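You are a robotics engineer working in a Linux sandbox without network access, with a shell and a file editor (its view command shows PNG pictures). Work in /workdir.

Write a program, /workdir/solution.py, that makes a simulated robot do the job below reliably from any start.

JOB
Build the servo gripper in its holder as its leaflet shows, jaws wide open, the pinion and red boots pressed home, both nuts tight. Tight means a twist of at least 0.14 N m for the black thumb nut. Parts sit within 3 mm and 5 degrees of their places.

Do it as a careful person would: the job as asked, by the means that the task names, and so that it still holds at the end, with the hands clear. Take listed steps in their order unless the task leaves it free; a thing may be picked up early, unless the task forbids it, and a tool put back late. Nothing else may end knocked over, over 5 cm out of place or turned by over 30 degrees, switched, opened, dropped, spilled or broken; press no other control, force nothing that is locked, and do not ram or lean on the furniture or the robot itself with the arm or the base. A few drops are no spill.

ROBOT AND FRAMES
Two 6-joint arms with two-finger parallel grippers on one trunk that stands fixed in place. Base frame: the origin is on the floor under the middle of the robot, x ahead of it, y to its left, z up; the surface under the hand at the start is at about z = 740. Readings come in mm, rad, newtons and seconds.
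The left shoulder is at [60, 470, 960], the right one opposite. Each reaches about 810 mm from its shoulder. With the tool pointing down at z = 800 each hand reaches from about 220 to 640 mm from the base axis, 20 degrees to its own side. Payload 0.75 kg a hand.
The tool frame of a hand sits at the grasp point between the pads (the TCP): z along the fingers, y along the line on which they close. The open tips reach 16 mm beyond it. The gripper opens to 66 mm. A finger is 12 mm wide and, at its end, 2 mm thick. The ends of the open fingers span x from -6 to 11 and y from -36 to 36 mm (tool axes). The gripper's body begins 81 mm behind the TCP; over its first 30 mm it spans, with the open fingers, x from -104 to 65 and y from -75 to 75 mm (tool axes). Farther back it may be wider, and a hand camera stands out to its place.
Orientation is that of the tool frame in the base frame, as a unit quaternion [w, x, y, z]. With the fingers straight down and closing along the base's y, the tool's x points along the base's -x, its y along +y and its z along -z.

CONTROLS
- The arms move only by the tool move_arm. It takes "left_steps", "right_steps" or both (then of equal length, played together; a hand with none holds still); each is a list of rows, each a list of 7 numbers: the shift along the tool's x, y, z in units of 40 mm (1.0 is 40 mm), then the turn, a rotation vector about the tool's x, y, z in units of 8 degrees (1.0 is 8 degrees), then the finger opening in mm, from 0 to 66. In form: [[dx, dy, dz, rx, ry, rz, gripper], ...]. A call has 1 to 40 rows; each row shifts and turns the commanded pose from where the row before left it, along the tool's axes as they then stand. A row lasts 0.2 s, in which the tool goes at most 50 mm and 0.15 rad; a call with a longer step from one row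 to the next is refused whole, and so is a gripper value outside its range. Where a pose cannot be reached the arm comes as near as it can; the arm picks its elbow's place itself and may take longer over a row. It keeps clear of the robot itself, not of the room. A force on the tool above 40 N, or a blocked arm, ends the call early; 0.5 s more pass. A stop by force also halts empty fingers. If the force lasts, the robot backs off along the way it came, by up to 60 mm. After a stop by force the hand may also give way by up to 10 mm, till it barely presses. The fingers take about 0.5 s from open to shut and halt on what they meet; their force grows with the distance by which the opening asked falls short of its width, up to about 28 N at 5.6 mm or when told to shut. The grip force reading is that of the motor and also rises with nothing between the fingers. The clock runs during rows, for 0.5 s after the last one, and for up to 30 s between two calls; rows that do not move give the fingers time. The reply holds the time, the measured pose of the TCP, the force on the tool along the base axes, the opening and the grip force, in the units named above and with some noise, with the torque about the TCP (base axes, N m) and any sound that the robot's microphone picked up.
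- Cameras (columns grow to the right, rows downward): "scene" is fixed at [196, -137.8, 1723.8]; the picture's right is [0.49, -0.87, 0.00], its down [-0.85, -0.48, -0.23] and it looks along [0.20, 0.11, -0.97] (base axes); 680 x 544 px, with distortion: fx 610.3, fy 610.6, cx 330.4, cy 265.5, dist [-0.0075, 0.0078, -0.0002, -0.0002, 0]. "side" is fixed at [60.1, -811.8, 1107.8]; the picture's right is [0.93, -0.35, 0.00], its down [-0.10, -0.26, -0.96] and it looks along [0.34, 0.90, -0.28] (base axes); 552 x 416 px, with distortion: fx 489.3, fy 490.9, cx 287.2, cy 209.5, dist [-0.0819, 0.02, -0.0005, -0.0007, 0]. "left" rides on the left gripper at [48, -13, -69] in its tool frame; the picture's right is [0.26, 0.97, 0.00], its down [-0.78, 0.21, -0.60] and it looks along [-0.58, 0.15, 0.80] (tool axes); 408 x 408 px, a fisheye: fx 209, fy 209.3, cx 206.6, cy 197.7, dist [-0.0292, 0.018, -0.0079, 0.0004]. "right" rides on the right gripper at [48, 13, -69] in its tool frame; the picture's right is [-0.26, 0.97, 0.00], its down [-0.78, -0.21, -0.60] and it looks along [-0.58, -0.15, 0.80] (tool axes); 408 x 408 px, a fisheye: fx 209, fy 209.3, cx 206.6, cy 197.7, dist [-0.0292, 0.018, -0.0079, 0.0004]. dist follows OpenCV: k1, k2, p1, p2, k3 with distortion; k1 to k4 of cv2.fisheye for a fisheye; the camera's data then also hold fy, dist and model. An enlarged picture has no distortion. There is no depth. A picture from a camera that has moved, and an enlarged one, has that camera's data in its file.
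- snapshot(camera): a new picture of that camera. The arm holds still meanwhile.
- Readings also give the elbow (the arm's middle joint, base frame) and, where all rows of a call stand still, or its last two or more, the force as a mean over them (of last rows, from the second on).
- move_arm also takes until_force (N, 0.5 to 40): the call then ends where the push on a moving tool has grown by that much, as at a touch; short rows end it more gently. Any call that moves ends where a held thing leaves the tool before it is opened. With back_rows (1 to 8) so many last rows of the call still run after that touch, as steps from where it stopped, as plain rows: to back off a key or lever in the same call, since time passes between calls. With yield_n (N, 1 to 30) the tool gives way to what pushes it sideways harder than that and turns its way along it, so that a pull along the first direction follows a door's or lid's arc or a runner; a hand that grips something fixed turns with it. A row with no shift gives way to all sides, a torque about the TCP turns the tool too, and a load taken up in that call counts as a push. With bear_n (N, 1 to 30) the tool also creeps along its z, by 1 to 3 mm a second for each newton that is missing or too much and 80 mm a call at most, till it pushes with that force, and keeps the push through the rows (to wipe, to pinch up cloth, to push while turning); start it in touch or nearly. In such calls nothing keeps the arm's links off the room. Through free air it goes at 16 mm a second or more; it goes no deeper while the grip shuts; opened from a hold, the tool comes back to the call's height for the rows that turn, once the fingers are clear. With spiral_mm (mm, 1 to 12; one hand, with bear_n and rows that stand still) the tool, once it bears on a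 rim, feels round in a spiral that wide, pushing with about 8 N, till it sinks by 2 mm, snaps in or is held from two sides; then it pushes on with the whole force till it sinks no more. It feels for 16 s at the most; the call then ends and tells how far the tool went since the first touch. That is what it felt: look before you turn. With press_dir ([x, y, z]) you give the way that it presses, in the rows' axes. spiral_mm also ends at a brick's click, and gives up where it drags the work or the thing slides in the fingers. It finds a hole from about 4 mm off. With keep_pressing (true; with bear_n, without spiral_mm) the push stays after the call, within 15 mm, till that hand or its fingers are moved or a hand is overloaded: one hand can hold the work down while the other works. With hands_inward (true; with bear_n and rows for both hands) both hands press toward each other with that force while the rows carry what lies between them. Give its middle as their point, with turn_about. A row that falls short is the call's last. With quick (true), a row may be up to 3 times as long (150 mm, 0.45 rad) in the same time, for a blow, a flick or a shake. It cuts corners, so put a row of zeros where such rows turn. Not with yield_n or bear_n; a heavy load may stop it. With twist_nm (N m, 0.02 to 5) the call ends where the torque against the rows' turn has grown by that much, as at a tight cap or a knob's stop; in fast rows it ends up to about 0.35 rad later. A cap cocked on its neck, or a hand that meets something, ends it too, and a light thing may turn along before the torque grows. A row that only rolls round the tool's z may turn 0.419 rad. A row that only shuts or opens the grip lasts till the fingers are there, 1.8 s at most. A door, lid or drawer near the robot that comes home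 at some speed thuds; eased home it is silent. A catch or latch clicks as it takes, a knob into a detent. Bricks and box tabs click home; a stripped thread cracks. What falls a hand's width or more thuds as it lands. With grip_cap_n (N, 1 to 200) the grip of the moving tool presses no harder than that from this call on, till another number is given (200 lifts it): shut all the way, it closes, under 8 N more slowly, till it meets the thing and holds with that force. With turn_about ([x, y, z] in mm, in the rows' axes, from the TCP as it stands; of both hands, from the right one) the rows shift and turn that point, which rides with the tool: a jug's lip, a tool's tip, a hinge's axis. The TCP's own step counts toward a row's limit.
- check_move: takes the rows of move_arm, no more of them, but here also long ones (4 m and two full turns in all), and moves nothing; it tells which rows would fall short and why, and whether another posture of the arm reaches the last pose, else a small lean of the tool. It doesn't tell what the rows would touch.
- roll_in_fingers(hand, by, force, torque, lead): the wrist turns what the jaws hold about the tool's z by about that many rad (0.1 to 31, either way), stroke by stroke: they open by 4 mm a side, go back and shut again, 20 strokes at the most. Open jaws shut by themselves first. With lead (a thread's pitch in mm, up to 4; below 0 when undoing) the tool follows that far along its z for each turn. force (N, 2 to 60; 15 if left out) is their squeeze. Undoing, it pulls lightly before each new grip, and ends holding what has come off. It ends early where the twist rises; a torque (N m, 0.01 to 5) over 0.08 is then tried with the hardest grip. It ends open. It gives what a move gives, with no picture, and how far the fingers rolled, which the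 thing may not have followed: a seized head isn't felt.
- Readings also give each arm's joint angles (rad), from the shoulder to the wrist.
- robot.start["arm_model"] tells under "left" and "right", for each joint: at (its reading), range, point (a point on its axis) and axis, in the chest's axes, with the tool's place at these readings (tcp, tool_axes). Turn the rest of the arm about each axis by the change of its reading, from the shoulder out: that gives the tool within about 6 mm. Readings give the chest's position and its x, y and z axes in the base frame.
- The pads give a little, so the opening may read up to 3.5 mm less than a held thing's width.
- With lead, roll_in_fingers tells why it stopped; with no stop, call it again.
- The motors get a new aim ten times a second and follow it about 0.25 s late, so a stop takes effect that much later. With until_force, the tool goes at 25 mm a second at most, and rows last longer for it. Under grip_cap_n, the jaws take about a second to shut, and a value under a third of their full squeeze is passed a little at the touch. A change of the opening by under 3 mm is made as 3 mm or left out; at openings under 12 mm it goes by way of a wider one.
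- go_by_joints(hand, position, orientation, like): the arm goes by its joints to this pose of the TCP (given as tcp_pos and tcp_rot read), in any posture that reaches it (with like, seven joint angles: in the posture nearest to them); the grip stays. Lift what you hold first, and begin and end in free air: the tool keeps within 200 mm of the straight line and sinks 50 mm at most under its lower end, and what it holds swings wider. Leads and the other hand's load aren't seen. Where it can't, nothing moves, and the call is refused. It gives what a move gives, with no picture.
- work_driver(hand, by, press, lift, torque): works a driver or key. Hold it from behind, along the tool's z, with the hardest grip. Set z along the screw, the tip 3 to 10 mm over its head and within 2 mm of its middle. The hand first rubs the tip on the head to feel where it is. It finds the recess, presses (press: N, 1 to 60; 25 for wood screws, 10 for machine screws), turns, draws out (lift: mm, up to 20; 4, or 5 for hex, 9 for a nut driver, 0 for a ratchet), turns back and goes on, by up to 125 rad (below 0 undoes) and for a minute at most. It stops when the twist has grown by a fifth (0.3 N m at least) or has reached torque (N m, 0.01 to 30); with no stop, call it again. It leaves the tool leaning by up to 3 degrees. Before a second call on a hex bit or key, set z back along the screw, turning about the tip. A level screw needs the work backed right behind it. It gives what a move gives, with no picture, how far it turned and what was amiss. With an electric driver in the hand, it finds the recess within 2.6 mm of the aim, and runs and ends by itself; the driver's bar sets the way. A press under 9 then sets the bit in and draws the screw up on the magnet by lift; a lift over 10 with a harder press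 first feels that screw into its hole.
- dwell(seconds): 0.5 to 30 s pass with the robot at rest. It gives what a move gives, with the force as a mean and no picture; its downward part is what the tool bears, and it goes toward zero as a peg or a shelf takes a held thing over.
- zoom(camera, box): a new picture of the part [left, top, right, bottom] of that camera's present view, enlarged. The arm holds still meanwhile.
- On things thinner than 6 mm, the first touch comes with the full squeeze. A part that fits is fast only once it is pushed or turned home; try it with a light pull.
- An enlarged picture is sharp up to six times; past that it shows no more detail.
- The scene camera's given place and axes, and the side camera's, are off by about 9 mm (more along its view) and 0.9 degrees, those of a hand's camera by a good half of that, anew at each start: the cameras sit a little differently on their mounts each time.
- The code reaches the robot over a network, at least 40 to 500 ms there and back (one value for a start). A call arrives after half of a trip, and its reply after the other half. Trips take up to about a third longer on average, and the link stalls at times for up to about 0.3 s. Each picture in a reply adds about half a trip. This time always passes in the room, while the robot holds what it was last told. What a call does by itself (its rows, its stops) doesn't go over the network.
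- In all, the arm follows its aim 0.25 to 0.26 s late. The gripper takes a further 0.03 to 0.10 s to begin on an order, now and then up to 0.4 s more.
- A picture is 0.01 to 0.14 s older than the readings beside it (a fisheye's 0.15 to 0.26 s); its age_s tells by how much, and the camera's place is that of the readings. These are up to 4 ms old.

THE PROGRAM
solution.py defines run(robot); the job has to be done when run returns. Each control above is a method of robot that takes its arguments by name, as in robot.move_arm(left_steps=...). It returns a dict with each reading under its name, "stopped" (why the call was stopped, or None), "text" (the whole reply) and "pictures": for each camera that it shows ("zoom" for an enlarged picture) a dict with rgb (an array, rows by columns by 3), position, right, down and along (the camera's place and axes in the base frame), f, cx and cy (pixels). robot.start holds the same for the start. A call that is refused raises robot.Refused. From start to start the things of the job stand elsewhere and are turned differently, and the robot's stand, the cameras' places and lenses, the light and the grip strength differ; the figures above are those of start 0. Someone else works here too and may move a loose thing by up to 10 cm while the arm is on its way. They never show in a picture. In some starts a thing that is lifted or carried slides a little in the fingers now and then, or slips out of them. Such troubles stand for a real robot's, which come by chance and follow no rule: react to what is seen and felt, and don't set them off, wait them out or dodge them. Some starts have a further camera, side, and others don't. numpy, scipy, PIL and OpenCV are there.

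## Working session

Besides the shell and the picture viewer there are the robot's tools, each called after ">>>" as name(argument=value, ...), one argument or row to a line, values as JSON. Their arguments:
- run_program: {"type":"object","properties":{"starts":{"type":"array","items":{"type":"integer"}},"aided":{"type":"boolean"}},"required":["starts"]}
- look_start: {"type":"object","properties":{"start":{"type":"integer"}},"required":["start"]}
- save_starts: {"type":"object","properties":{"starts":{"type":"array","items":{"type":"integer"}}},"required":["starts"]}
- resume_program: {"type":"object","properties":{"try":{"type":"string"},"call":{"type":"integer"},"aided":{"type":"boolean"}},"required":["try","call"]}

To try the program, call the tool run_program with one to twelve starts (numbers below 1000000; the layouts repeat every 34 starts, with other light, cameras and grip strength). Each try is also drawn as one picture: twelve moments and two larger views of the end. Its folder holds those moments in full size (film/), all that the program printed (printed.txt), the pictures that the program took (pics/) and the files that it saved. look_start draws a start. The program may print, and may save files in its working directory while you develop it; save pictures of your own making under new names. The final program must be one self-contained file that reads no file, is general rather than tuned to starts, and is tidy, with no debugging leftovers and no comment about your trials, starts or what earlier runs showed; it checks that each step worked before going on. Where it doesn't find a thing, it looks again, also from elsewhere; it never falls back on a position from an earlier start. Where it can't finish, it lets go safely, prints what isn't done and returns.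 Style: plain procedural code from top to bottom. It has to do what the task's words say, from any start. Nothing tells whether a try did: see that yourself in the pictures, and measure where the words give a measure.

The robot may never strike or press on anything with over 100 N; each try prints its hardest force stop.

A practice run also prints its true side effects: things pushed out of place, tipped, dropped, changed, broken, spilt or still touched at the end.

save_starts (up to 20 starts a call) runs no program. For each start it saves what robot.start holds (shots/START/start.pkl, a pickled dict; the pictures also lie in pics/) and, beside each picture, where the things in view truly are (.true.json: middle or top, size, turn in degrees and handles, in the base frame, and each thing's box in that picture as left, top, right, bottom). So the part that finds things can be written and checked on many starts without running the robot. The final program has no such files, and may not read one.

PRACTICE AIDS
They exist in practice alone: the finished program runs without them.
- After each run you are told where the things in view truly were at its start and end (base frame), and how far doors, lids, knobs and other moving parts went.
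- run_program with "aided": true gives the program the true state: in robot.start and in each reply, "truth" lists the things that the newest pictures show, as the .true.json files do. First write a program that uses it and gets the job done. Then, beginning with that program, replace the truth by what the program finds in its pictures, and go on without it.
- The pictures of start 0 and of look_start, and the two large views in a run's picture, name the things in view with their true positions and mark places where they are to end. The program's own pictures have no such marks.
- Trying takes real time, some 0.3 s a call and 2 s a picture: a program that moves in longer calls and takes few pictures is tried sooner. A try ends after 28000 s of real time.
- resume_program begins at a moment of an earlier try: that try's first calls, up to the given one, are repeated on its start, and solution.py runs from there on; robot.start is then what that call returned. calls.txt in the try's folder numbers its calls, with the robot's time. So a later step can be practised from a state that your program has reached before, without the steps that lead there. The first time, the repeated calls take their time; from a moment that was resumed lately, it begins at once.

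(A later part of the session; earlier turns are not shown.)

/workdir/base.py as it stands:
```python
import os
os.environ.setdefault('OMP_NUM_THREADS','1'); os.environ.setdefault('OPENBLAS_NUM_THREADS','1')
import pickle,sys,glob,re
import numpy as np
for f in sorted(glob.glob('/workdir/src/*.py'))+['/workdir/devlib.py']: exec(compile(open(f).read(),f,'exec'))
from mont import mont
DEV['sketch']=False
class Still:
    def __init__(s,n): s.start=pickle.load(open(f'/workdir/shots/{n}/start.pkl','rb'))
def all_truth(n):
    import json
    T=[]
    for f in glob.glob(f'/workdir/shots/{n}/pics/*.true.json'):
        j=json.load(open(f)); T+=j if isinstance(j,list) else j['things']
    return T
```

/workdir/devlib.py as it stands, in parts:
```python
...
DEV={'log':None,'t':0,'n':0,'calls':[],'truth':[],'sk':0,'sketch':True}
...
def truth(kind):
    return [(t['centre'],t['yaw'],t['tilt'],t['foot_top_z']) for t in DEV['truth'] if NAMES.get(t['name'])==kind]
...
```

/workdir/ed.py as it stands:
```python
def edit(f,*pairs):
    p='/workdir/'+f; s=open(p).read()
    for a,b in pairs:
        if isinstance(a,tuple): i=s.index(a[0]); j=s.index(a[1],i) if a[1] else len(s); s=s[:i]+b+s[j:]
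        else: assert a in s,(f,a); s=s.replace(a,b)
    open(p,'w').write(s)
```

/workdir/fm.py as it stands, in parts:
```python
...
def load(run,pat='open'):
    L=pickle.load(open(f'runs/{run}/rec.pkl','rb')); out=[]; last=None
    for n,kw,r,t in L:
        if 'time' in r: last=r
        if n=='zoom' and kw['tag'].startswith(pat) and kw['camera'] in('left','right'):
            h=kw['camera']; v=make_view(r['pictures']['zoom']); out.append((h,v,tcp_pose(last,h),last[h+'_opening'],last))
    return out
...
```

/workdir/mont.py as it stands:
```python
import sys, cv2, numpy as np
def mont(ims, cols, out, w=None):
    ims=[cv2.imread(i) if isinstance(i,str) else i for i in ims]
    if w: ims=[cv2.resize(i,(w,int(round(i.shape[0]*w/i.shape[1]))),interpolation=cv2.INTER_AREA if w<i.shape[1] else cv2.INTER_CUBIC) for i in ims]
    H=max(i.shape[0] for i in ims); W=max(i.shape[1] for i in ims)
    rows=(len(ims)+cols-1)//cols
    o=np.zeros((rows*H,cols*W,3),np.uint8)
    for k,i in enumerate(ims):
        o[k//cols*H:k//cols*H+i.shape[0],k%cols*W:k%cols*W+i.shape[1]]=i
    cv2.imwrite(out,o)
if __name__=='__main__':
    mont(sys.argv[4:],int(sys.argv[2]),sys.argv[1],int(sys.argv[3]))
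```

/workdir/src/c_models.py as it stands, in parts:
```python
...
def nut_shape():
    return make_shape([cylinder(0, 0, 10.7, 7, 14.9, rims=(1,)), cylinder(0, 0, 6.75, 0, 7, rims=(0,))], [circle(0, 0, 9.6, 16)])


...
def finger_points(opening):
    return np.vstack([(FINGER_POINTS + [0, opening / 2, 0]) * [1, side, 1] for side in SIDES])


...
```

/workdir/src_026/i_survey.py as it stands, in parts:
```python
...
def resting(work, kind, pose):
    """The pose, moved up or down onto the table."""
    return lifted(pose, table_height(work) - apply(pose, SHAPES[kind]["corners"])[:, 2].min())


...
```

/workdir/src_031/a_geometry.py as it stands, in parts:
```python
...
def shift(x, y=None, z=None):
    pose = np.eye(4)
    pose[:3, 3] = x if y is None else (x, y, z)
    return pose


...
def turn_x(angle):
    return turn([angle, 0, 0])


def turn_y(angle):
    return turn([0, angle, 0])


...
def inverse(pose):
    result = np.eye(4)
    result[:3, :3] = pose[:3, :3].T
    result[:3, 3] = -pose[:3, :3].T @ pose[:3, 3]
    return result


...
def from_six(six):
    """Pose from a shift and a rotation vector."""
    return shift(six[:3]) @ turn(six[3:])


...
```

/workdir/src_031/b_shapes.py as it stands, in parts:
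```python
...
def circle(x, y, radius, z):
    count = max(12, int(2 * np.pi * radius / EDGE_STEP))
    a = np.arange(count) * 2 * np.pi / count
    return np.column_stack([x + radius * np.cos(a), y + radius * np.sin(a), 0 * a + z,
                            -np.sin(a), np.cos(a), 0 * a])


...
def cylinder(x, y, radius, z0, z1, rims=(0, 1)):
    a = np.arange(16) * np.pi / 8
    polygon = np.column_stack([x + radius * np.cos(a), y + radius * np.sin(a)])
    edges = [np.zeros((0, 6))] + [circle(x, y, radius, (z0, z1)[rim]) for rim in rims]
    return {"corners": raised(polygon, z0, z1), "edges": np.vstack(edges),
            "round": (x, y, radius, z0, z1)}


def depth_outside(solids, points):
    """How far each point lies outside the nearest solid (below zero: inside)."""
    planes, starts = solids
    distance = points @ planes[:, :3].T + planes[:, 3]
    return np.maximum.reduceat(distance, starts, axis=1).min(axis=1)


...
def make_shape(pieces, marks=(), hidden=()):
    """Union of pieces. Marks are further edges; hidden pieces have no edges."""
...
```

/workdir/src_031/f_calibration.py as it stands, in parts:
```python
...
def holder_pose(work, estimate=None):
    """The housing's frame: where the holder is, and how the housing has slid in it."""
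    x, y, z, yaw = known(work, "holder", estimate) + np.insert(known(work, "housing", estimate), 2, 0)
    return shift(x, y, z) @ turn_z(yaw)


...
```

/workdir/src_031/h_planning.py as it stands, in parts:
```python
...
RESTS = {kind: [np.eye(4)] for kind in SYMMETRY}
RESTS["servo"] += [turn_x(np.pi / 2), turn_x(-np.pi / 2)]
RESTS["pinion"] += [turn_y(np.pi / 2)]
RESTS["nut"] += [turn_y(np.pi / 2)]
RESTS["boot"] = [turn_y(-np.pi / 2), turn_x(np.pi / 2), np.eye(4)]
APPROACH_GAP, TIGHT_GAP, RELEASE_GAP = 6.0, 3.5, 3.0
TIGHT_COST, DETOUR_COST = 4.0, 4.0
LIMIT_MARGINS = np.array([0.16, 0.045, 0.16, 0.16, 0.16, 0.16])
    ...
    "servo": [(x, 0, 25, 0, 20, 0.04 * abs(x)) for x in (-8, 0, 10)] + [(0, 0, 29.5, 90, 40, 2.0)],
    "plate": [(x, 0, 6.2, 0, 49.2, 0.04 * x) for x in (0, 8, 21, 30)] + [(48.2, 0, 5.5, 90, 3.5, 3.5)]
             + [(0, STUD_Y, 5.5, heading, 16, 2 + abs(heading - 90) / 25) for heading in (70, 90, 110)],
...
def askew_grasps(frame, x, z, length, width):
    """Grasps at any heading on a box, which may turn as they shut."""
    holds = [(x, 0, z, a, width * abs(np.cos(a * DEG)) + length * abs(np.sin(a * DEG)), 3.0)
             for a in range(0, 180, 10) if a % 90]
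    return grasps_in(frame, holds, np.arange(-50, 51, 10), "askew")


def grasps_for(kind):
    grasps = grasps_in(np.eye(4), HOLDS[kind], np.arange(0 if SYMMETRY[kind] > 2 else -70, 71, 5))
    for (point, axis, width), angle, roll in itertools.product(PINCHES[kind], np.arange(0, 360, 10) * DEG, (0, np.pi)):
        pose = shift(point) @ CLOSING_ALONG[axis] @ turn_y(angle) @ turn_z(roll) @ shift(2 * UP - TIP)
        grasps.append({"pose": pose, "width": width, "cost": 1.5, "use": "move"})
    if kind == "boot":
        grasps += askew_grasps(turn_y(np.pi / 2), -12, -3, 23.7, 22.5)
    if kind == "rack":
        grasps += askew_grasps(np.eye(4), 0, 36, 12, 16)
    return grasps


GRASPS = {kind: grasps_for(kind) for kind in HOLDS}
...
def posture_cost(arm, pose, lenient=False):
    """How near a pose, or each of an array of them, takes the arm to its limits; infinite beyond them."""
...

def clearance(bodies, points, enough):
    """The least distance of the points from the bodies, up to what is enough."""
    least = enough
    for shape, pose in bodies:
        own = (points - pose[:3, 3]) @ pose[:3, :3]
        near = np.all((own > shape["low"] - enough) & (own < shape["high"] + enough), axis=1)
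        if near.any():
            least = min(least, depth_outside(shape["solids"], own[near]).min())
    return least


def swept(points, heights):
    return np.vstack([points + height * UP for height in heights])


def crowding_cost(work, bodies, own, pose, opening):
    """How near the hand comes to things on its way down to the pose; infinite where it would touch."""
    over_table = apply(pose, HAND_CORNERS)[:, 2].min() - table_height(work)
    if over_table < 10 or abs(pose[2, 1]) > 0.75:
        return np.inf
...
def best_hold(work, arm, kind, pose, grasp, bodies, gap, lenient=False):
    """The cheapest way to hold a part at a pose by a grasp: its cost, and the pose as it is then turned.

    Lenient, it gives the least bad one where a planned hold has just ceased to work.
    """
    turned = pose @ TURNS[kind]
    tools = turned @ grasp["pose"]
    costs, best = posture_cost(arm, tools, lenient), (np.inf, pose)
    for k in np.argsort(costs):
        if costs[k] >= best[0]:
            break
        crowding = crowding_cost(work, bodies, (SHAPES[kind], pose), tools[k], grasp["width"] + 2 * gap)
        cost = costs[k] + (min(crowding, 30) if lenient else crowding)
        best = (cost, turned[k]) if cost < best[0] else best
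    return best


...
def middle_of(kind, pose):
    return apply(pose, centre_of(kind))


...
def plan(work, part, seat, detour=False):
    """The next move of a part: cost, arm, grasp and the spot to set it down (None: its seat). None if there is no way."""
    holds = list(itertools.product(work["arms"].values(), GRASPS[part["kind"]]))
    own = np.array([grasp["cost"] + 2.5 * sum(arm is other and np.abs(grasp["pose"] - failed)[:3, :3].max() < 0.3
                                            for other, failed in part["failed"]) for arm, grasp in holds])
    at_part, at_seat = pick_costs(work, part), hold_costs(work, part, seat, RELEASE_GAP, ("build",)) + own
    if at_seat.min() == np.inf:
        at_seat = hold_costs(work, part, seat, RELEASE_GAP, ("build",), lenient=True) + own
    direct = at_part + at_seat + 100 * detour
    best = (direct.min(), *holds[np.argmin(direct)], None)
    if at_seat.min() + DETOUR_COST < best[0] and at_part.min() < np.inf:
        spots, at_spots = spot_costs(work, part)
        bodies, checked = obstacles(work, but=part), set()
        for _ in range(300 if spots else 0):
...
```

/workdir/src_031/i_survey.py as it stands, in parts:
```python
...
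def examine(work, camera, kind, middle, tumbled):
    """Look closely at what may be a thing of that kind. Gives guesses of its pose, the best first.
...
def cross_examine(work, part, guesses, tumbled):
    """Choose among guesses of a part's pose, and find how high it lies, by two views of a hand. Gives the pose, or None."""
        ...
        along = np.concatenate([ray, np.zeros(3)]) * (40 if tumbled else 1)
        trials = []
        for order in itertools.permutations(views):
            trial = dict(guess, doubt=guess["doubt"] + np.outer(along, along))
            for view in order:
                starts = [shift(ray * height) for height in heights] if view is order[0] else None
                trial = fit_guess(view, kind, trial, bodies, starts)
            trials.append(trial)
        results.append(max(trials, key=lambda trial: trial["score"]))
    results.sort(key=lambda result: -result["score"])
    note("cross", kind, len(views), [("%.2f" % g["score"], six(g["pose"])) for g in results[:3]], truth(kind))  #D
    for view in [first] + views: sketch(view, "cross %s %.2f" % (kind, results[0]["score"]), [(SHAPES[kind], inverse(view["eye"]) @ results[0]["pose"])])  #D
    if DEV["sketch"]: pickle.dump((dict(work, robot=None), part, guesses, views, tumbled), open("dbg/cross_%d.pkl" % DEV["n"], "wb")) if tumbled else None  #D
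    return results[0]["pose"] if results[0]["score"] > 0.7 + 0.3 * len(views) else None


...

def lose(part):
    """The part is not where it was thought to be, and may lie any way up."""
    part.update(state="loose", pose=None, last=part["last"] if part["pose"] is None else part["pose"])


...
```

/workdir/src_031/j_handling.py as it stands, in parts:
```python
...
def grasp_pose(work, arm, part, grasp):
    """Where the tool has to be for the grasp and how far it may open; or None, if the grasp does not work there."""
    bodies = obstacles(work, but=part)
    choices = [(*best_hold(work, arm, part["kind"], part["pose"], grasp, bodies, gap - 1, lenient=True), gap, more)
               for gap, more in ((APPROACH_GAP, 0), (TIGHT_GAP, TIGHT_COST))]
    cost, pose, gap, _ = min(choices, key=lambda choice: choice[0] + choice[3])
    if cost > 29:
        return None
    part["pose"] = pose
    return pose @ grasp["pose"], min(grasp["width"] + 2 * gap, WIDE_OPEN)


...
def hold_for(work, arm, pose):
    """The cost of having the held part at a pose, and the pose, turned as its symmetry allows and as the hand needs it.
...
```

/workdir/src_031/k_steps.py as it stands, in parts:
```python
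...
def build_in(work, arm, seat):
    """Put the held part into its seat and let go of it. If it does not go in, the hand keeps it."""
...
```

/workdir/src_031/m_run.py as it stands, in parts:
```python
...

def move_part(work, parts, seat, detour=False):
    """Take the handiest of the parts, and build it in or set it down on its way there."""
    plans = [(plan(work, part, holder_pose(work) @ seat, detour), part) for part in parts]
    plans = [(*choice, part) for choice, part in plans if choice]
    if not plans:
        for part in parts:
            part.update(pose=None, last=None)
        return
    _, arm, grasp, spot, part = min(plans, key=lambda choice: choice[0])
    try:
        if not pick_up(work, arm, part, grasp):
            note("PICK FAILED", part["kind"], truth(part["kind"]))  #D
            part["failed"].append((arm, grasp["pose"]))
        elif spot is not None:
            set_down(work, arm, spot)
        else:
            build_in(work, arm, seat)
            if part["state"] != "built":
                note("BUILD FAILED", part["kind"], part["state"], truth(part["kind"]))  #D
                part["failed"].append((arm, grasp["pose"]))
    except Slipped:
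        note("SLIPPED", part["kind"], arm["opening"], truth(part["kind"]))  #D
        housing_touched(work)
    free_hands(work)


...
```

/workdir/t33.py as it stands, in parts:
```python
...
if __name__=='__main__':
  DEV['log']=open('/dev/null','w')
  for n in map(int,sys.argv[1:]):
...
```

View /workdir/v/a.png

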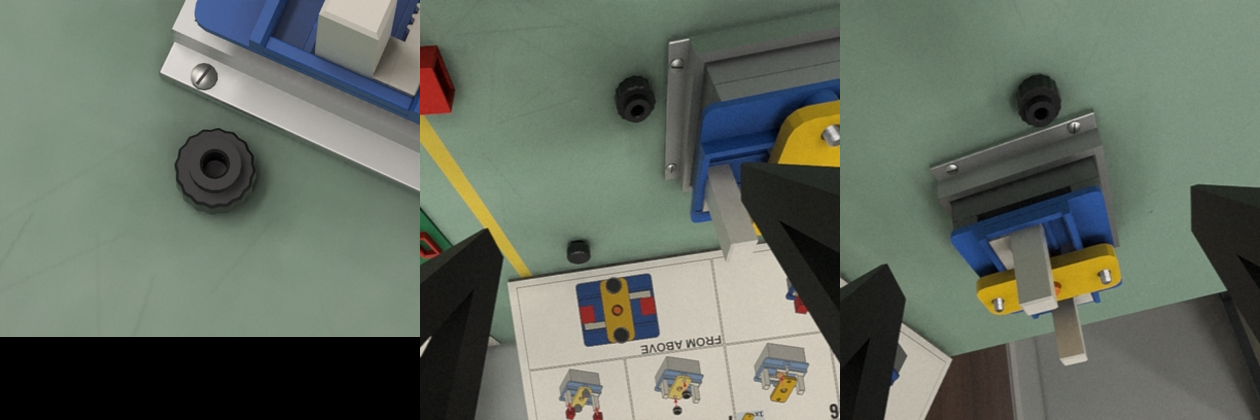

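```bash
cd /workdir; grep -l "cross_" t*.py; cat > t67.py <<'E'
# re-run the tumbled recognition on stored views
import base
from base import *
DEV['log']=open('/dev/null','w')
kinds=sys.argv[1].split(','); part_of,parts=(int(sys.argv[2]),int(sys.argv[3])) if len(sys.argv)>2 else (0,1)
F=sorted(glob.glob('runs/031_*/dbg/cross_*.pkl')+glob.glob('runs/03[3-9]_*/dbg/cross_*.pkl'))
k=0
for f in F:
    n=int(re.findall(r'cross_(\d+)',f)[0]); log=[l for l in open(f.split('dbg')[0]+'log.txt') if l.startswith('%d '%n) and ' cross ' in l][0]
    kind=log.split()[3]
    if kind not in kinds: continue
    k+=1
    if k%parts!=part_of: continue
    work,part,guesses,views,tumbled=pickle.load(open(f,'rb'))
    C=pickle.load(open(f.split('dbg')[0]+'rec.pkl','rb')); DEV['truth']=C[n][2]['truth']+C[n-2][2].get('truth',[])+C[n-4][2].get('truth',[])
    first=guesses[0]['view']; middle=middle_of(kind,guesses[0]['pose'])
    for p in work['parts']:
        if p['kind']==kind and p['pose'] is None: part=p
    queue=[first]+views
    base.close_view=lambda *a: queue.pop(0); base.make_room=lambda *a: None; base.go_and_look=lambda *a: 'left' if queue else None
    ray=(first['eye'][:3,3]-middle)/(first['eye'][2,3]-middle[2]); m=middle+ray*(748-middle[2])
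    G=examine(work,'scene',kind,m,True)
    if not G: print(f[5:],kind,'no guesses'); continue
    old=re.findall(r"\('([\d.]+)', array\(\[([^\]]*)\]",log)[0]; oldT=from_six(np.array(eval(old[1]))*[1,1,1,DEG,DEG,DEG])
    pose=cross_examine(work,part,G,True)
    def err(T):
        if T is None: return 'None'
        c=middle_of(kind,T); t=min(truth(kind),key=lambda t:np.linalg.norm(t[0]-c),default=None)
        return 'no truth' if t is None else 'd %4.1f tilt %3.0f/%3d'%(np.linalg.norm(t[0]-c),np.degrees(np.arccos(np.clip(T[2,2],-1,1))),t[2])
    print(f[9:].replace('/dbg/cross',''),kind,'old',err(oldT),old[0],'| new',err(pose),flush=True)
E
python3 - <<'E'
from ed import edit
edit('src/c_models.py',('''    return make_shape([cylinder(0, 0, 10.7, 7, 14.9, rims=(1,)), cylinder(0, 0, 6.75, 0, 7, rims=(0,))], [circle(0, 0, 9.6, 16)])''',
'''    pieces = [cylinder(0, 0, 10.7, 7, 14.9, rims=(1,)), cylinder(0, 0, 6.75, 0, 7, rims=(0,))]
    return make_shape(pieces, [circle(0, 0, 9.6, 16), circle(0, 0, 3.4, 0)])'''),)
edit('src/i_survey.py',('''        results.append(max(trials, key=lambda trial: trial["score"]))
''','''        for trial in trials:
            sunk = resting(work, kind, trial["pose"])[2, 3] - trial["pose"][2, 3]
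            trial["score"] -= 0.15 * max(sunk - 2.5, 0)
        results.append(max(trials, key=lambda trial: trial["score"]))
'''))
E
(timeout 550 python3 t67.py nut 0 2 > /tmp/a0 2>&1 &); timeout 550 python3 t67.py nut 1 2 > /tmp/a1 2>&1; sleep 5; cat /tmp/a0 /tmp/a1 | sort
```

```text
start0_476.pkl nut old d  0.8 tilt   1/  0 3.37 | new d  0.8 tilt   1/  0
start0_493.pkl nut old d  1.5 tilt   1/  0 3.36 | new d  1.6 tilt   1/  0
start0_511.pkl nut old d  1.1 tilt   1/  0 3.32 | new d  1.1 tilt   1/  0
start0_527.pkl nut old d  0.7 tilt   1/  0 3.32 | new d  0.7 tilt   1/  0
start0_543.pkl nut old d  1.4 tilt   1/  0 3.26 | new d  1.4 tilt   1/  0
start0_560.pkl nut old d  0.8 tilt   1/  0 3.34 | new d  0.9 tilt   1/  0
start0_576.pkl nut old d  0.6 tilt   1/  0 3.37 | new d  0.6 tilt   1/  0
start0_593.pkl nut old d  1.1 tilt   1/  0 3.35 | new d  1.1 tilt   1/  0
start12_378.pkl nut old d  5.4 tilt   1/  0 3.57 | new d  5.3 tilt   1/  0
start12_95.pkl nut old d  4.2 tilt  57/ 53 2.90 | new d  4.2 tilt  53/ 53
start16_1135.pkl nut old d  5.9 tilt 122/180 2.46 | new d  7.1 tilt   1/180
start16_667.pkl nut old d  2.5 tilt  91/ 90 3.81 | new d  3.8 tilt  91/ 90
start16_694.pkl nut old d  6.9 tilt   1/180 3.08 | new d  1.2 tilt 180/180
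start16_730.pkl nut old d  7.5 tilt   2/180 2.93 | new d  3.6 tilt 179/180
start16_811.pkl nut old d  2.6 tilt 148/148 3.41 | new d  6.9 tilt  25/148
start17_504.pkl nut old d  5.9 tilt   1/180 3.12 | new d  1.4 tilt 179/180
start17_637.pkl nut old d  4.7 tilt   2/180 3.33 | new d  2.8 tilt 179/180
start17_768.pkl nut old d  3.3 tilt 127/151 2.47 | new d  4.5 tilt  49/151
start17_778.pkl nut old d  4.3 tilt  54/151 2.41 | new d  4.4 tilt  54/151
start17_804.pkl nut old d  1.0 tilt  90/ 90 3.75 | new d  1.0 tilt  90/ 90
start1_547.pkl nut old d  5.2 tilt 169/180 3.06 | new d  3.9 tilt 178/180
start9_646.pkl nut old d 304.1 tilt  88/  0 2.02 | new d 306.8 tilt  92/  0
start9_680.pkl nut old d 254.8 tilt  90/  0 1.40 | new d 242.1 tilt  91/  0
start9_712.pkl nut old d 233.5 tilt  89/  0 1.44 | new None
start9_749.pkl nut old d 365.8 tilt  92/  0 1.72 | new d 366.6 tilt  90/  0
start9_773.pkl nut old d 365.5 tilt  94/  0 1.79 | new d 363.4 tilt  51/  0
start9_811.pkl nut old d 302.2 tilt  92/  0 1.74 | new d 303.3 tilt  88/  0
start9_849.pkl nut old d 303.4 tilt  92/  0 1.81 | new d 303.4 tilt  92/  0
start9_892.pkl nut old d 230.2 tilt  89/  0 1.15 | new None
start9_903.pkl nut old d 303.6 tilt  92/  0 1.84 | new d 303.5 tilt  93/  0
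```

```bash
cd /workdir; cat > t68.py <<'E'
from base import *
for run in sorted(glob.glob('runs/%s_*/'%sys.argv[1])):
    C=pickle.load(open(run+'rec.pkl','rb')); out=[]
    for l in open(run+'log.txt'):
        if ' cross ' not in l: continue
        n=int(l.split()[0]); kind=l.split()[3]; DEV['truth']=C[n][2]['truth']+C[n-2][2].get('truth',[])+C[n-4][2].get('truth',[])
        old=re.findall(r"\('([\d.]+)', array\(\[([^\]]*)\]",l)[0]; T=from_six(np.array(eval(old[1]))*[1,1,1,DEG,DEG,DEG])
        c=middle_of(kind,T); t=min(truth(kind),key=lambda t:np.linalg.norm(t[0]-c),default=([0,0,0],0,0))
        d=np.linalg.norm(t[0]-c); dt=abs(np.degrees(np.arccos(np.clip(T[2,2],-1,1)))-t[2])
        out.append('%s%s:%s%s'%(kind[:3],l.split()[4] if l.split()[4]!='2' else '',old[0],'' if d<7 and dt<12 else '(%d: d%.0f t%.0f)'%(n,d,dt)))
    print(run[9:-1],' '.join(out))
E
python3 t68.py 031
```

```text
start0 boo:4.06 boo:3.65 pin:3.40 pin:3.30 rac:3.48 nut:3.37 nut:3.36 nut:3.32 nut:3.32 nut:3.26 nut:3.34 nut:3.37 nut:3.35
start1 boo:3.81 boo:3.76 ser:3.02 pla:3.66 pla:3.86 pin:3.49 rac:3.43 cov:4.52 nut:3.06 boo:3.98 boo:3.68 boo:3.68 boo:3.69 boo:3.62 boo:3.68 boo:3.67 boo:3.65
start10 boo:3.88 boo:3.60 pla:2.85 pin:3.85 rac:3.39 boo:3.62
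start12 boo:3.62 boo:3.92(62: d7 t0) nut:2.90 ser:3.76 pin:3.29(269: d7 t1) rac:2.96 nut:3.57 rac:1.59(465: d67 t88) rac:1.55(482: d142 t112) rac:1.55(497: d223 t92) rac:1.64(512: d68 t89) rac:1.59(529: d66 t90) rac:1.65(546: d84 t113) rac:1.83(560: d180 t112)
start16 boo:4.15 boo:3.66 ser:2.94 pla:3.18 boo:3.16 pin:2.26 pin:2.28 pin:2.24 pin:3.35 pin:3.43 pin:3.31 cov:4.53 nut:3.81 nut:3.08(694: d7 t179) nut:2.93(730: d8 t178) nut:3.41 nut:2.46(1135: d6 t58) boo:3.78
start17 boo:4.17 boo:3.50 pla:3.83 rac:3.46 pin:3.14 rac:3.05 nut:3.12(504: d6 t179) nut:3.33(637: d5 t178) nut:2.47(768: d3 t24) nut:2.41(778: d4 t97) nut:3.75 boo:4.09
start19 boo:4.14 boo:3.49 rac:3.32
start2 boo:3.75 boo:3.54 ser:3.47 pin:2.53 rac:1.41(367: d127 t174) rac:1.43(382: d143 t44) rac:1.63(397: d148 t87) rac:1.33(414: d135 t91) rac:1.01(428: d88 t47) rac0:0.77(438: d308 t157) rac:1.70(453: d67 t111) rac:1.36(468: d157 t86)
start3 boo:3.67 boo:3.85 ser:3.75 pin:2.65 pin:2.29 pin:3.17 pin:3.25 rac:2.92 rac:3.87
start5 boo:3.98 boo:3.94 pin:2.31 rac:1.31(316: d341 t70) rac:3.37 rac:1.40(398: d185 t151) rac:1.42(413: d138 t68)
start8 boo:3.85 boo:3.68 ser:3.27 ser:1.19(167: d792 t2) ser:1.34(179: d800 t3) ser:1.13(195: d778 t8) ser:1.38(207: d799 t0) ser:1.33(223: d794 t88) ser:1.23(241: d795 t2) ser:1.38(253: d773 t86)
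start9 boo:3.29 boo:3.22 nut:2.02(646: d304 t88) nut:1.40(680: d255 t90) nut:1.44(712: d234 t89) nut:1.72(749: d366 t92) nut:1.79(773: d365 t94) nut:1.74(811: d302 t92) nut:1.81(849: d303 t92) nut:1.15(892: d230 t89) nut:1.84(903: d304 t92) boo:3.23
```

```bash
cd /workdir; awk '$1>=780 && $1<=800' runs/031_start1/log.txt | grep -v "SURVEY\|later\|fixtures\| aim \|sink\|refine" | sed 's/array//g'| cut -c1-250 | head -12; echo;  awk '$1>=360 && $1<=468' runs/031_start12/log.txt | grep "rack\|nut" | grep -v "built\|later" | sed 's/array//g'| cut -c1-250 | head -32
```

```text
780 1202 SLIPPED boot 0.0 [([529.0, -258.0, 752.0], 9.0, 90, [743.0, 762.0]), ([486.0, -45.0, 831.0], 91.0, 0, [819.0, 843.0])]
785 1209 candidates boot [('0.63', ([529., -260.])), ('0.00', ([554., -172.]))]
786 1209 examine boot True [('1.57', ([536.7, -256.4, 749. , 9.8, -89.6, 9.8])), ('1.55', ([536.6, -256.4, 749.1, 120.8, 13.3, -120.6])), ('1.22', ([513.6, -261.5, 748.9, -121. , -12.8, -120.7]))]
790 1220 cross boot 2 [('3.68', ([535.6, -256.6, 751.6, 9.2, -88. , 9.7])), ('3.65', ([535.6, -256.6, 751.6, 119. , 12.4, -122.5])), ('2.43', ([512.9, -261.6, 752.6, -121.6, -13. , -120.3]))] [([529.0, -258.0, 752.0], 9.0, 90, [743.0, 762.0]), ([486.
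793 1226 built rack scene found 0.69 n 183 [0. 0.7 0.5 0.1 -0.1 0.2]
793 1226 plan boot part inf seat 0.4 direct inf best inf left build at [0. 0. 15.] z [-0.94 0. -0.34] x [-0.34 0. 0.94] None
795 1226 candidates boot [('0.61', ([529., -260.])), ('0.09', ([281., -299.])), ('0.08', ([324., -299.])), ('0.00', ([559., 143.]))]
796 1226 examine boot False [('1.58', ([536.7, -256.4, 749. , 9.9, -89.6, 9.8])), ('1.21', ([513.6, -261.5, 748.9, -121. , -12.9, -120.7])), ('1.05', ([523.1, -247.9, 749.3, 78.7, -62.6, 78.7]))]
800 1238 cross boot 2 [('3.68', ([535.4, -255.9, 751.7, 9.4, -87.9, 9.8])), ('2.42', ([513.3, -261.6, 752.5, -121.4, -13.2, -120.2])), ('2.17', ([522. , -247.3, 750.7, 82.1, -64.8, 80.8]))] [([529.0, -258.0, 752.0], 9.0, 90, [743.0, 762.0]), ([486.0,

365 522 candidates rack [('0.41', ([366., -42.])), ('0.41', ([357., -66.])), ('0.36', ([373., -80.])), ('0.35', ([391., -38.]))]
366 522 examine rack True [('1.27', ([345.2, -59.5, 770.7, -85.1, 79. , -56.3])), ('1.19', ([340.4, -58.2, 757.6, -68.2, 65.5, -69.2])), ('1.13', ([346.6, -43. , 742.9, -22.5, 23.6, 176.7]))]
367 522 examine rack True [('1.18', ([345.5, -58.6, 763.6, -83.7, 80.1, -59.1])), ('1.15', ([345.3, -43.7, 743.6, 19.9, -25. , -174.5])), ('1.00', ([345.1, -58.1, 751.8, -19.9, 99.1, 146. ]))]
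368 522 examine rack True [('1.18', ([376.5, -58.7, 782.6, -97.3, -106.1, 32.2])), ('0.94', ([350.8, -55.4, 747. , 38.3, 29.2, 90.2])), ('0.85', ([335.5, -81.4, 833.1, -3.7, 164.9, 69.6]))]
372 554 cross rack 2 [('2.96', ([347. , -59.3, 759.7, -83.7, 77. , -58.4])), ('2.05', ([342.8, -59.7, 757.4, -69.8, 65.7, -66.1])), ('1.82', ([355.4, -57.8, 787.2, 127.5, -117.8, -7.5]))] [([369.0, -28.0, 749.0], -85.0, 106, [728.0, 769.0]), ([452.0,
372 554 candidates nut [('0.70', ([359., -34.])), ('0.00', ([370., -89.])), ('0.00', ([411., -101.]))]
374 561 examine nut True [('1.86', ([360.3, -33.4, 738.9, -0. , -0. , 0. ])), ('1.85', ([360.4, -33.7, 739. , -0.9, -0.4, 0. ])), ('1.50', ([364. , -40.1, 756.4, -131.7, 59.6, 59.2]))]
378 570 cross nut 2 [('3.57', ([360.5, -34.3, 738.3, -0.8, 0.3, 0. ])), ('3.56', ([360.5, -34.4, 738.4, -0.9, 0.4, -0.1])), ('2.68', ([358.9, -33.6, 738.5, 0.4, 8.2, -57.3]))] [([379.0, 3.0, 750.0], 13.0, 53, [735.0, 766.0]), ([363.0, -30.0, 748.0], 
378 570 plan rack part 0.0 seat 0.0 direct inf best 4.0 left build at [0. 0. 24.] z [0. 0. -1.] x [-1. 0. -0.] (1, ([292.7, -11.3, 738.8, 0. , 0. , 60. ]))
378 570 plan rack part 0.0 seat 0.0 direct inf best inf left build at [0. 0. 28.] z [-0.94 0. -0.34] x [-0.34 0. 0.94] None
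381 583 part rack True [-0.9 -0.7 0. 0. 0. 0.1]
386 588 part rack True [-0.1 0.1 0. 0. 0. -0.1]
400 606 part rack True [1.2 -0.7 0. 0. 0. -0.3]
405 611 part rack True [0.3 0.8 -0. 0. 0. 0. ]
406 611 part rack True [-0.8 1. 0. 0. 0. 0.1]
407 611 part nut True [-0.3 0.6 0. 0. 0. 0. ]
407 611 plan rack part 0.0 seat 0.0 direct 0.0 best 0.0 right build at [0. 0. 24.] z [-0.09 0. -1. ] x [-1. 0. 0.09] None
407 611 plan rack part 0.0 seat 0.0 direct inf best inf left build at [0. 0. 28.] z [-0.94 0. -0.34] x [-0.34 0. 0.94] None
409 621 part rack True [-0. -0.6 0. 0. 0. 0.1]
414 626 part rack True [-0. 0.1 0. 0. 0. 0. ]
448 661 STEP rack [([369.0, -28.0, 749.0], -85.0, 106, [728.0, 769.0]), ([491.0, -71.0, 814.0], -91.0, 0, [789.0, 839.0])] []
448 661 CHECKPOINT done rack cpu 115
451 661 part rack True [0. -0. -0. 0. 0. 0.1]
452 661 part nut True [0. -0. 0. 0. 0. -0.]
452 661 plan rack part 0.0 seat 0.4 direct inf best inf left build at [0. 0. 28.] z [-0.94 0. -0.34] x [-0.34 0. 0.94] None
454 661 candidates rack [('0.49', ([237., -203.])), ('0.47', ([239., -306.])), ('0.46', ([237., -152.])), ('0.43', ([367., -44.]))]
455 661 examine rack False [('0.86', ([228.4, -231. , 739.5, -0.3, -0.2, -90.7])), ('0.59', ([247. , -181. , 739. , -0.1, -0.1, 90.3])), ('0.39', ([235.9, -230.6, 739. , -0.1, -0. , -59.2]))]
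456 661 examine rack False [('0.63', ([246.8, -283.2, 739. , -0. , 0.1, 88.4])), ('0.63', ([227.3, -332.9, 739.4, -0.1, 0. , -90.7])), ('0.35', ([232.4, -302.2, 738.8, 0.1, 0.1, 176.5]))]
457 661 examine rack False [('0.63', ([228.9, -183.7, 739.6, -0.3, 0.3, -90.6])), ('0.60', ([247.6, -133.6, 739. , -0. , -0. , 90.3])), ('0.36', ([236.4, -138.9, 739.1, 0.1, 0. , 149.8]))]
459 672 candidates rack [('0.21', ([590., 71.])), ('0.20', ([587., -83.]))]
460 672 examine rack True [('0.76', ([655.6, 63.6, 756.7, -92.5, 16. , 56.7])), ('0.74', ([647.1, 63. , 752.5, 19.1, -47.4, -69.1])), ('0.72', ([650.4, 109.2, 788.4, -173.4, -44.6, -0.2]))]
461 672 examine rack True [('0.98', ([537.1, -131.8, 849. , -65.7, -70.1, -70.3])), ('0.96', ([555.9, -66.4, 823.7, 90. , 73.5, 25.5])), ('0.89', ([543.7, -118.6, 841.6, -71. , -83.8, -96.7]))]
```

```bash
cd /workdir; for s in 16 2; do awk '$1>=190 && $1<=475' runs/031_start$s/log.txt | grep "plan pinion\|cross pinion\|FAILED\|SLIPPED pin\|SHORT None x" | sed 's/array//g; s/pinion//'| sed -E 's/(cross +2 \[\([^)]*\)\)).*\] (\[\(\[[^]]*\], [-0-9.]+, [0-9]+).*/\1 \2/' | cut -c1-210 | head -24; echo; done
```

```text
278 496 plan  part 0.2 seat 0.4 direct 0.8 best 0.8 right build at [0. 0. 18.] z [0.5 0. -0.87] x [-0.87 0. -0.5 ] None
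293 522 SLIPPED  0.0 [([645.0, -155.0, 750.0], 136.0, 115, [730.0, 771.0])]
303 540 cross  2 [('2.26', ([641.7, -165.7, 755.1, -60.9, 107. , 41.8])) [([645.0, -155.0, 750.0], 136.0, 115
303 540 plan  part 1.8 seat 0.4 direct inf best 14.9 right move at [-1. 0. 10.] z [-0.64 0. 0.77] x [-0.77 0. -0.64] (1, ([326. , -100.5, 751.8, -90.7, 52.4, 90.7]))
305 546 PICK FAILED  [([645.0, -155.0, 750.0], 136.0, 115, [730.0, 771.0])]
314 564 cross  2 [('2.28', ([641.1, -166.1, 755. , -65.1, 104.8, 37.3])) [([645.0, -155.0, 750.0], 136.0, 115
314 564 plan  part 1.2 seat 0.4 direct inf best 15.2 right move at [1. 0. 10.] z [0.64 0. 0.77] x [0.77 0. -0.64] (1, ([326. , -100.5, 751.8, -90.7, 52.4, 90.7]))
316 569 PICK FAILED  [([645.0, -155.0, 750.0], 136.0, 115, [730.0, 771.0])]
325 587 cross  2 [('2.24', ([641.6, -165.4, 755.2, -62.1, 107.6, 38.3])) [([645.0, -155.0, 750.0], 136.0, 115
325 587 plan  part 1.1 seat 0.4 direct inf best 16.1 right move at [-2. 0. 9.] z [-0.77 0. 0.64] x [0.64 0. 0.77] (1, ([326. , -100.5, 751.8, -90.7, 52.4, 90.7]))
352 632 plan  part 0.0 seat 0.4 direct inf best 11.2 left move at [2. 0. 9.] z [0.94 0. 0.34] x [-0.34 0. 0.94] (1, ([390.5, 96. , 751.8, 110.4, 29.6, -110.4]))
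388 692 cross  2 [('3.35', ([383.5, 90. , 755.3, 135.2, 32.2, -83.6])) [([372.0, 86.0, 750.0], -130.0, 115
388 692 plan  part 0.0 seat 0.4 direct inf best 11.2 left move at [2. 0. 9.] z [0.94 0. 0.34] x [-0.34 0. 0.94] (1, ([390.5, 96. , 751.8, 110.4, 29.6, -110.4]))
419 743 cross  2 [('3.43', ([384.3, 90.2, 754.1, 135.3, 28.5, -82.7])) [([374.0, 86.0, 750.0], -133.0, 115
419 743 plan  part 0.0 seat 0.4 direct inf best 11.2 left move at [-2. 0. 8.] z [-0.98 0. 0.17] x [-0.17 0. -0.98] (1, ([314. , -19.5, 751.8, 46.7, 80.9, -46.7]))
451 801 cross  2 [('3.31', ([313.2, -27.5, 754.2, 57.1, 104.9, -30.6])) [([319.0, -34.0, 750.0], -71.0, 115
451 801 plan  part 0.0 seat 0.4 direct inf best 11.2 right move at [2. 0. 9.] z [0.94 0. 0.34] x [-0.34 0. 0.94] (1, ([326. , -100.5, 751.7, -90.7, 52.4, 90.7]))

193 337 SLIPPED  0.0 [([466.0, -141.0, 750.0], -35.0, 115, [734.0, 766.0])]
203 355 cross  2 [('2.53', ([455.9, -132.7, 754.1, 19.9, 116.9, -31.7])) [([466.0, -141.0, 750.0], -35.0, 115
203 355 plan  part 0.3 seat 0.4 direct inf best 11.7 right move at [2. 0. 9.] z [0.87 0. 0.5 ] x [-0.5 0. 0.87] (1, ([390.5, -81. , 751.8, -110.4, 29.6, 110.4]))
230 400 plan  part 0.0 seat 0.4 direct 2.5 best 2.5 left build at [0. 0. 20.] z [0.87 0. -0.5 ] x [-0.5 0. -0.87] None
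```

```bash
cd /workdir; grep -n "shunned\|\"failed\"" src/*.py | cut -c1-200; sed -n 1,75p src/f_calibration.py
```

```text
src/f_calibration.py:37:            "shunned": [], "before": None, "leaflet": np.inf, "estimate": np.zeros(55)}
src/h_planning.py:196:        if mat_room(work, x, y) > radius + 8 and all(np.hypot(x - a, y - b) > 45 for a, b in work["shunned"]):
src/h_planning.py:264:                                            for other, failed in part["failed"]) for arm, grasp in holds])
src/j_handling.py:179:        work["shunned"].append(middle_of(part["kind"], spot)[:2])
src/m_run.py:27:            part["failed"].append((arm, grasp["pose"]))
src/m_run.py:34:                part["failed"].append((arm, grasp["pose"]))
src/m_run.py:124:    work["parts"] = [{"kind": kind, "state": "loose", "pose": None, "last": None, "failed": [], "height": 6.0}
# ---------------------------------------------------------------------------
# Where everything truly is. One estimate holds the holder's place, each camera's
# mounting and each arm's errors; pictures of known shapes refine it.
# ---------------------------------------------------------------------------

UNKNOWNS = {"holder": slice(0, 4), "scene": slice(4, 10),
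            "left": slice(10, 16), "left joints": slice(16, 22), "left play": slice(22, 28), "left base": slice(28, 31),
            "right": slice(31, 37), "right joints": slice(37, 43), "right play": slice(43, 49),
            "right base": slice(49, 52), "housing": slice(52, 55)}
JOINT_OFFSETS = np.array([1.6, 0.6, 0.8, 5.0, 2.5, 5.0]) * DEG
JOINT_PLAY = np.array([0.001, 0.0015, 0.002, 0.004, 0.004, 0.004])
ARM_PLAY = spread(0.3, 0.1)
HOUSING_PLAY = np.array([0.8, 0.8, 0.9 * DEG])
TABLE_HEIGHT = 740.0


def camera_pose(picture):
    pose = shift(picture["position"])
    left, _, right = np.linalg.svd(np.column_stack([picture["right"], picture["down"], picture["along"]]))
    pose[:3, :3] = left @ right
    return pose


def read_pose(reply, hand):
    w, *vector = unit(reply[hand + "_tcp_rot"])
    return shift(reply[hand + "_tcp_pos"]) @ turn(unit(vector) * 2 * np.arctan2(np.linalg.norm(vector), w))


def start_work(robot):
    """Everything that the program keeps track of."""
    start = robot.start
    chest = np.array(start["chest position"])
    lenses = {name: {"pose": camera_pose(picture), "f": picture["f"], "fisheye": name in HANDS,
                     "centre": np.array([picture["cx"], picture["cy"]]), "size": picture["rgb"].shape[1::-1]}
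              for name, picture in start["pictures"].items()}
    work = {"robot": robot, "lenses": lenses, "parts": [], "arms": {}, "touched": False, "fixtures": [], "heard": "",
            "shunned": [], "before": None, "leaflet": np.inf, "estimate": np.zeros(55)}
    work["estimate"][2] = TABLE_HEIGHT
    for hand, way in zip(HANDS, SIDES):
        model = start["arm_model"][hand]
        arm = {"hand": hand, "way": way, "shoulder": chest + model["point"][1], "base": np.zeros(3),
               "limits": np.delete(model["range"], 2, axis=0), "grip": start[hand + "_opening"],
               "mount": inverse(read_pose(start, hand)) @ lenses[hand]["pose"], "slack": np.zeros(6),
               "holds": None, "bound": False, "looseness": 2.0, "looked from": np.zeros(6), "joints": np.zeros(6)}
        work["arms"][hand] = arm
        take_readings(arm, start)
        arm["slack"] = np.zeros(6)
    of_arm = [*np.diag(spread([4, 4, 9], 0.45)), *JOINT_OFFSETS ** 2, *JOINT_PLAY ** 2, 25, 25, 2]
    work["doubt"] = np.diag([900, 900, 4, 0.1, *np.diag(spread([6, 6, 14], 0.7)), *of_arm, *of_arm, 0, 0, 0])
    return work


def take_readings(arm, reply):
    """The pose reading is finer than the joint readings, except for its turn."""
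    hand = arm["hand"]
    joints = np.delete(reply[hand + "_joint angles"], 2)
    error = to_six(read_pose(reply, hand) @ inverse(tool_pose(arm, joints)))
    error[:3] = reply[hand + "_tcp_pos"] + arm["base"] - tool_pose(arm, joints)[:3, 3]
    scale = np.array([1, 1, 1, 80, 80, 80]) / 0.06
    slopes = jacobian(arm, joints) * scale[:, None]
    joints = joints + np.linalg.solve(slopes.T @ slopes + np.eye(6) / 0.0006 ** 2, slopes.T @ (error * scale))
    arm["slack"], arm["joints"] = arm["slack"] + arm["joints"] - joints, joints
    arm["opening"] = reply[hand + "_opening"]
    arm["force"], arm["torque"] = np.array(reply[hand + "_wrist_force"]), np.array(reply[hand + "_torque"])


def known(work, name, estimate=None):
    return (work["estimate"] if estimate is None else estimate)[UNKNOWNS[name]]


def holder_pose(work, estimate=None):
    """The housing's frame: where the holder is, and how the housing has slid in it."""
    x, y, z, yaw = known(work, "holder", estimate) + np.insert(known(work, "housing", estimate), 2, 0)
    return shift(x, y, z) @ turn_z(yaw)
```

```bash
cd /workdir; python3 - <<'E'
from ed import edit
edit('src/f_calibration.py',('"shunned": [], "before": None,','"shunned": [], "failed": [], "before": None,'))
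edit('src/i_survey.py',('> 0.7 + 0.3 * len(views) else None','> 0.7 + 0.65 * len(views) else None'))
edit('src/h_planning.py',
('''RESTS["pinion"] += [turn_y(np.pi / 2)]
''','''RESTS["pinion"] += [turn_y(33 * DEG), turn_y(115 * DEG)]
RESTS["rack"] += [turn_x(-18 * DEG)]
'''),
('for x in (0, 8, 21, 30)]','for x in (21, 30)]'),
('TIGHT_COST, DETOUR_COST = 4.0, 4.0','TIGHT_COST, DETOUR_COST, FAILURE_COST = 4.0, 4.0, 3.0'),
('''        grasps += askew_grasps(np.eye(4), 0, 36, 12, 16)
    return grasps
''','''        grasps += askew_grasps(np.eye(4), 0, 36, 12, 16)
    return [grasp for grasp in grasps if shuts_freely(kind, grasp)]
'''),
('''def grasps_for(kind):
''','''def clearance(bodies, points, enough):
    """The least distance of the points from the bodies, up to what is enough."""
    least = enough
    for shape, pose in bodies:
        own = (points - pose[:3, 3]) @ pose[:3, :3]
        near = np.all((own > shape["low"] - enough) & (own < shape["high"] + enough), axis=1)
        if near.any():
            least = min(least, depth_outside(shape["solids"], own[near]).min())
    return least


def shuts_freely(kind, grasp):
    """Whether the fingers meet the part with their pads first."""
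    return all(clearance([(SHAPES[kind], inverse(grasp["pose"]))], finger_points(grasp["width"] + 2 * gap), 2) > least
               for gap, least in ((1, -0.3), (2.5, 0.5), (4, 1.2), (APPROACH_GAP, 1.2)))


def grasps_for(kind):
'''),
('''def clearance(bodies, points, enough):
    """The least distance of the points from the bodies, up to what is enough."""
    least = enough
    for shape, pose in bodies:
        own = (points - pose[:3, 3]) @ pose[:3, :3]
        near = np.all((own > shape["low"] - enough) & (own < shape["high"] + enough), axis=1)
        if near.any():
            least = min(least, depth_outside(shape["solids"], own[near]).min())
    return least


def swept(''','def swept('),
('''    costs, best = posture_cost(arm, tools, lenient), (np.inf, pose)
''','''    costs, best = posture_cost(arm, tools, lenient), (np.inf, pose)
    for failed in work["failed"]:
        if failed["kind"] == kind and failed["hand"] == arm["hand"]:
            costs += FAILURE_COST * np.all(np.abs(tools - failed["tool"]) < [0.3, 0.3, 0.3, 15], axis=(1, 2))
'''),
(('''    own = np.array([grasp["cost"] + 2.5''','''    at_part, at_seat = pick'''),'''    own = np.array([grasp["cost"] for _, grasp in holds])
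'''))
edit('src/j_handling.py',('''    cost, pose, gap, _ = min(choices, key=lambda choice: choice[0] + choice[3])
    if cost > 29:
        return None
    part["pose"] = pose
    return pose @ grasp["pose"], min(grasp["width"] + 2 * gap, WIDE_OPEN)
''','''    cost, part["pose"], gap, _ = min(choices, key=lambda choice: choice[0] + choice[3])
    return None if cost > 29 else (part["pose"] @ grasp["pose"], min(grasp["width"] + 2 * gap, WIDE_OPEN))
'''))
edit('src/m_run.py',('''            part["failed"].append((arm, grasp["pose"]))
        elif spot''','''            avoid(work, arm, part["kind"], last_seen(part) @ grasp["pose"])
        elif spot'''),
('''            build_in(work, arm, seat)
''','''            pose = hold_for(work, arm, holder_pose(work) @ seat)[1]
            build_in(work, arm, seat)
'''),
('''                part["failed"].append((arm, grasp["pose"]))
''','''                avoid(work, arm, part["kind"], pose @ grasp["pose"])
'''),
('''def move_part(''','''def avoid(work, arm, kind, tool):
    """Holding that kind of part at this pose of the tool has failed, so plans will prefer other ways."""
    work["failed"].append({"hand": arm["hand"], "kind": kind, "tool": tool})


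def move_part('''),
('''"last": None, "failed": [], "height": 6.0}
                     for kind, _ in STEPS]''','''"last": None} for kind, _ in STEPS]'''))
edit('src/i_survey.py',('''def lose(part):
    """The part is not where it was thought to be, and may lie any way up."""
    part.update(state="loose", pose=None, last=part["last"] if part["pose"] is None else part["pose"])
''','''def last_seen(part):
    return part["last"] if part["pose"] is None else part["pose"]


def lose(part):
    """The part is not where it was thought to be, and may lie any way up."""
    part.update(state="loose", pose=None, last=last_seen(part))
'''))
E
grep -n '"height"' src/*.py; cat > t69.py <<'E'
from base import *
import time
print({k:len(v) for k,v in GRASPS.items()})
for f,kind,k in (('031_start12/state_448','rack',4),('031_start3/state_500','rack',4)):
    work=pickle.load(open('runs/%s.pkl'%f,'rb')); work['failed']=[]
    part=[p for p in work['parts'] if p['kind']==kind and p['state']=='loose'][0]
    t0=time.time(); plan(work,part,holder_pose(work)@STEPS[k][1]); print(time.time()-t0)
for f,n in(('031_start16',388),('031_start16',303),('031_start2',203),('031_start16',730),('031_start17',504)):
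    work,part,guesses,views,tumbled=pickle.load(open('runs/%s/dbg/cross_%d.pkl'%(f,n),'rb')); work['failed']=[]
    l=[l for l in open('runs/%s/log.txt'%f) if l.startswith('%d '%n) and ' cross ' in l][0]; old=re.findall(r"\('([\d.]+)', array\(\[([^\]]*)\]",l)[0]; T=from_six(np.array(eval(old[1]))*[1,1,1,DEG,DEG,DEG])
    part=[p for p in work['parts'] if p['kind']==part['kind'] and p['pose'] is None][0]
    part['pose']=T if part['kind']!='nut' else resting(work,'nut',shift(T[:3,3])@turn_x(np.pi))
    seat=[s for k,s in STEPS if k==part['kind']][-1]
    for _ in range(3):
        t0=time.time(); r=plan(work,part,holder_pose(work)@seat)
        if r is None or r[3] is None: break
        part['pose']=r[3]
    print(time.time()-t0)
E
python3 t69.py | sed 's/array//g'
```

```text
src/l_nuts.py:114:    height = part["height"]
src/l_nuts.py:118:    while firm < firm_strokes and turned < part["height"] + 3.5:
src/l_nuts.py:147:    part["height"] = height if off is None else max(off[2], 0)
src/l_nuts.py:150:    return firm >= firm_strokes and part["height"] < 2.5
{'servo': 414, 'plate': 305, 'pinion': 194, 'rack': 884, 'cover': 520, 'nut': 174, 'boot': 684}
0 0 plan rack part 0.0 seat 0.4 direct inf best inf left build at [0. 0. 28.] z [-0.94 0. -0.34] x [-0.34 0. 0.94] None
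1.1640172004699707
0 0 plan rack part 0.0 seat 0.2 direct inf best 9.7 right build at [0. 0. 41.] z [-0. -0.91 -0.42] x [-0. 0.42 -0.91] (1, ([325.3, 52.7, 740.7, 0. , 0. , -150. ]))
1.1029281616210938
0 0 plan pinion part 0.0 seat 0.4 direct inf best 14.4 left move at [-2. 0. 8.] z [-0.98 0. -0.17] x [0.17 0. -0.98] (1, ([335. , -143.4, 742.3, 25.9, 25.9, -87.3]))
0 0 plan pinion part 0.0 seat 0.4 direct 0.4 best 0.4 right build at [0. 0. 18.] z [0.42 0. -0.91] x [-0.91 0. -0.42] None
1.2827677726745605
0 0 plan pinion part 1.3 seat 0.4 direct inf best 22.0 right move at [-1. 0. 10.] z [-0.5 0. 0.87] x [-0.87 0. -0.5 ] (2, ([325.5, -99.5, 755.6, -112.9, 65.2, 71.9]))
0 0 plan pinion part 0.0 seat 0.4 direct inf best 11.5 right move at [2. 0. 8.] z [0.98 0. -0.17] x [-0.17 0. -0.98] (1, ([323.3, -95.7, 742.3, -34.4, 19.9, 116.1]))
0 0 plan pinion part 0.0 seat 0.4 direct 0.4 best 0.4 right build at [0. 0. 18.] z [0.42 0. -0.91] x [-0.91 0. -0.42] None
1.576249122619629
0 0 plan pinion part 0.9 seat 0.4 direct inf best 21.1 right move at [2. 0. 9.] z [0.87 0. 0.5 ] x [-0.5 0. 0.87] (2, ([329.5, -35.5, 755.7, 59.3, 102.8, -37.8]))
0 0 plan pinion part 0.0 seat 0.4 direct inf best 11.5 right move at [2. 0. 8.] z [0.98 0. -0.17] x [-0.17 0. -0.98] (1, ([338.3, -50.7, 742.4, -34.4, 19.9, 116.1]))
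0 0 plan pinion part 0.0 seat 0.4 direct 0.4 best 0.4 right build at [0. 0. 18.] z [0.42 0. -0.91] x [-0.91 0. -0.42] None
1.865020990371704
0 0 plan nut part 0.0 seat 0.2 direct inf best inf left build at [0. 0. 8.] z [0. 0. -1.] x [-1. 0. -0.] None
1.0366263389587402
0 0 plan nut part inf seat 0.1 direct inf best inf left build at [0. 0. 8.] z [0. 0. -1.] x [-1. 0. -0.] None
0.5929343700408936
```

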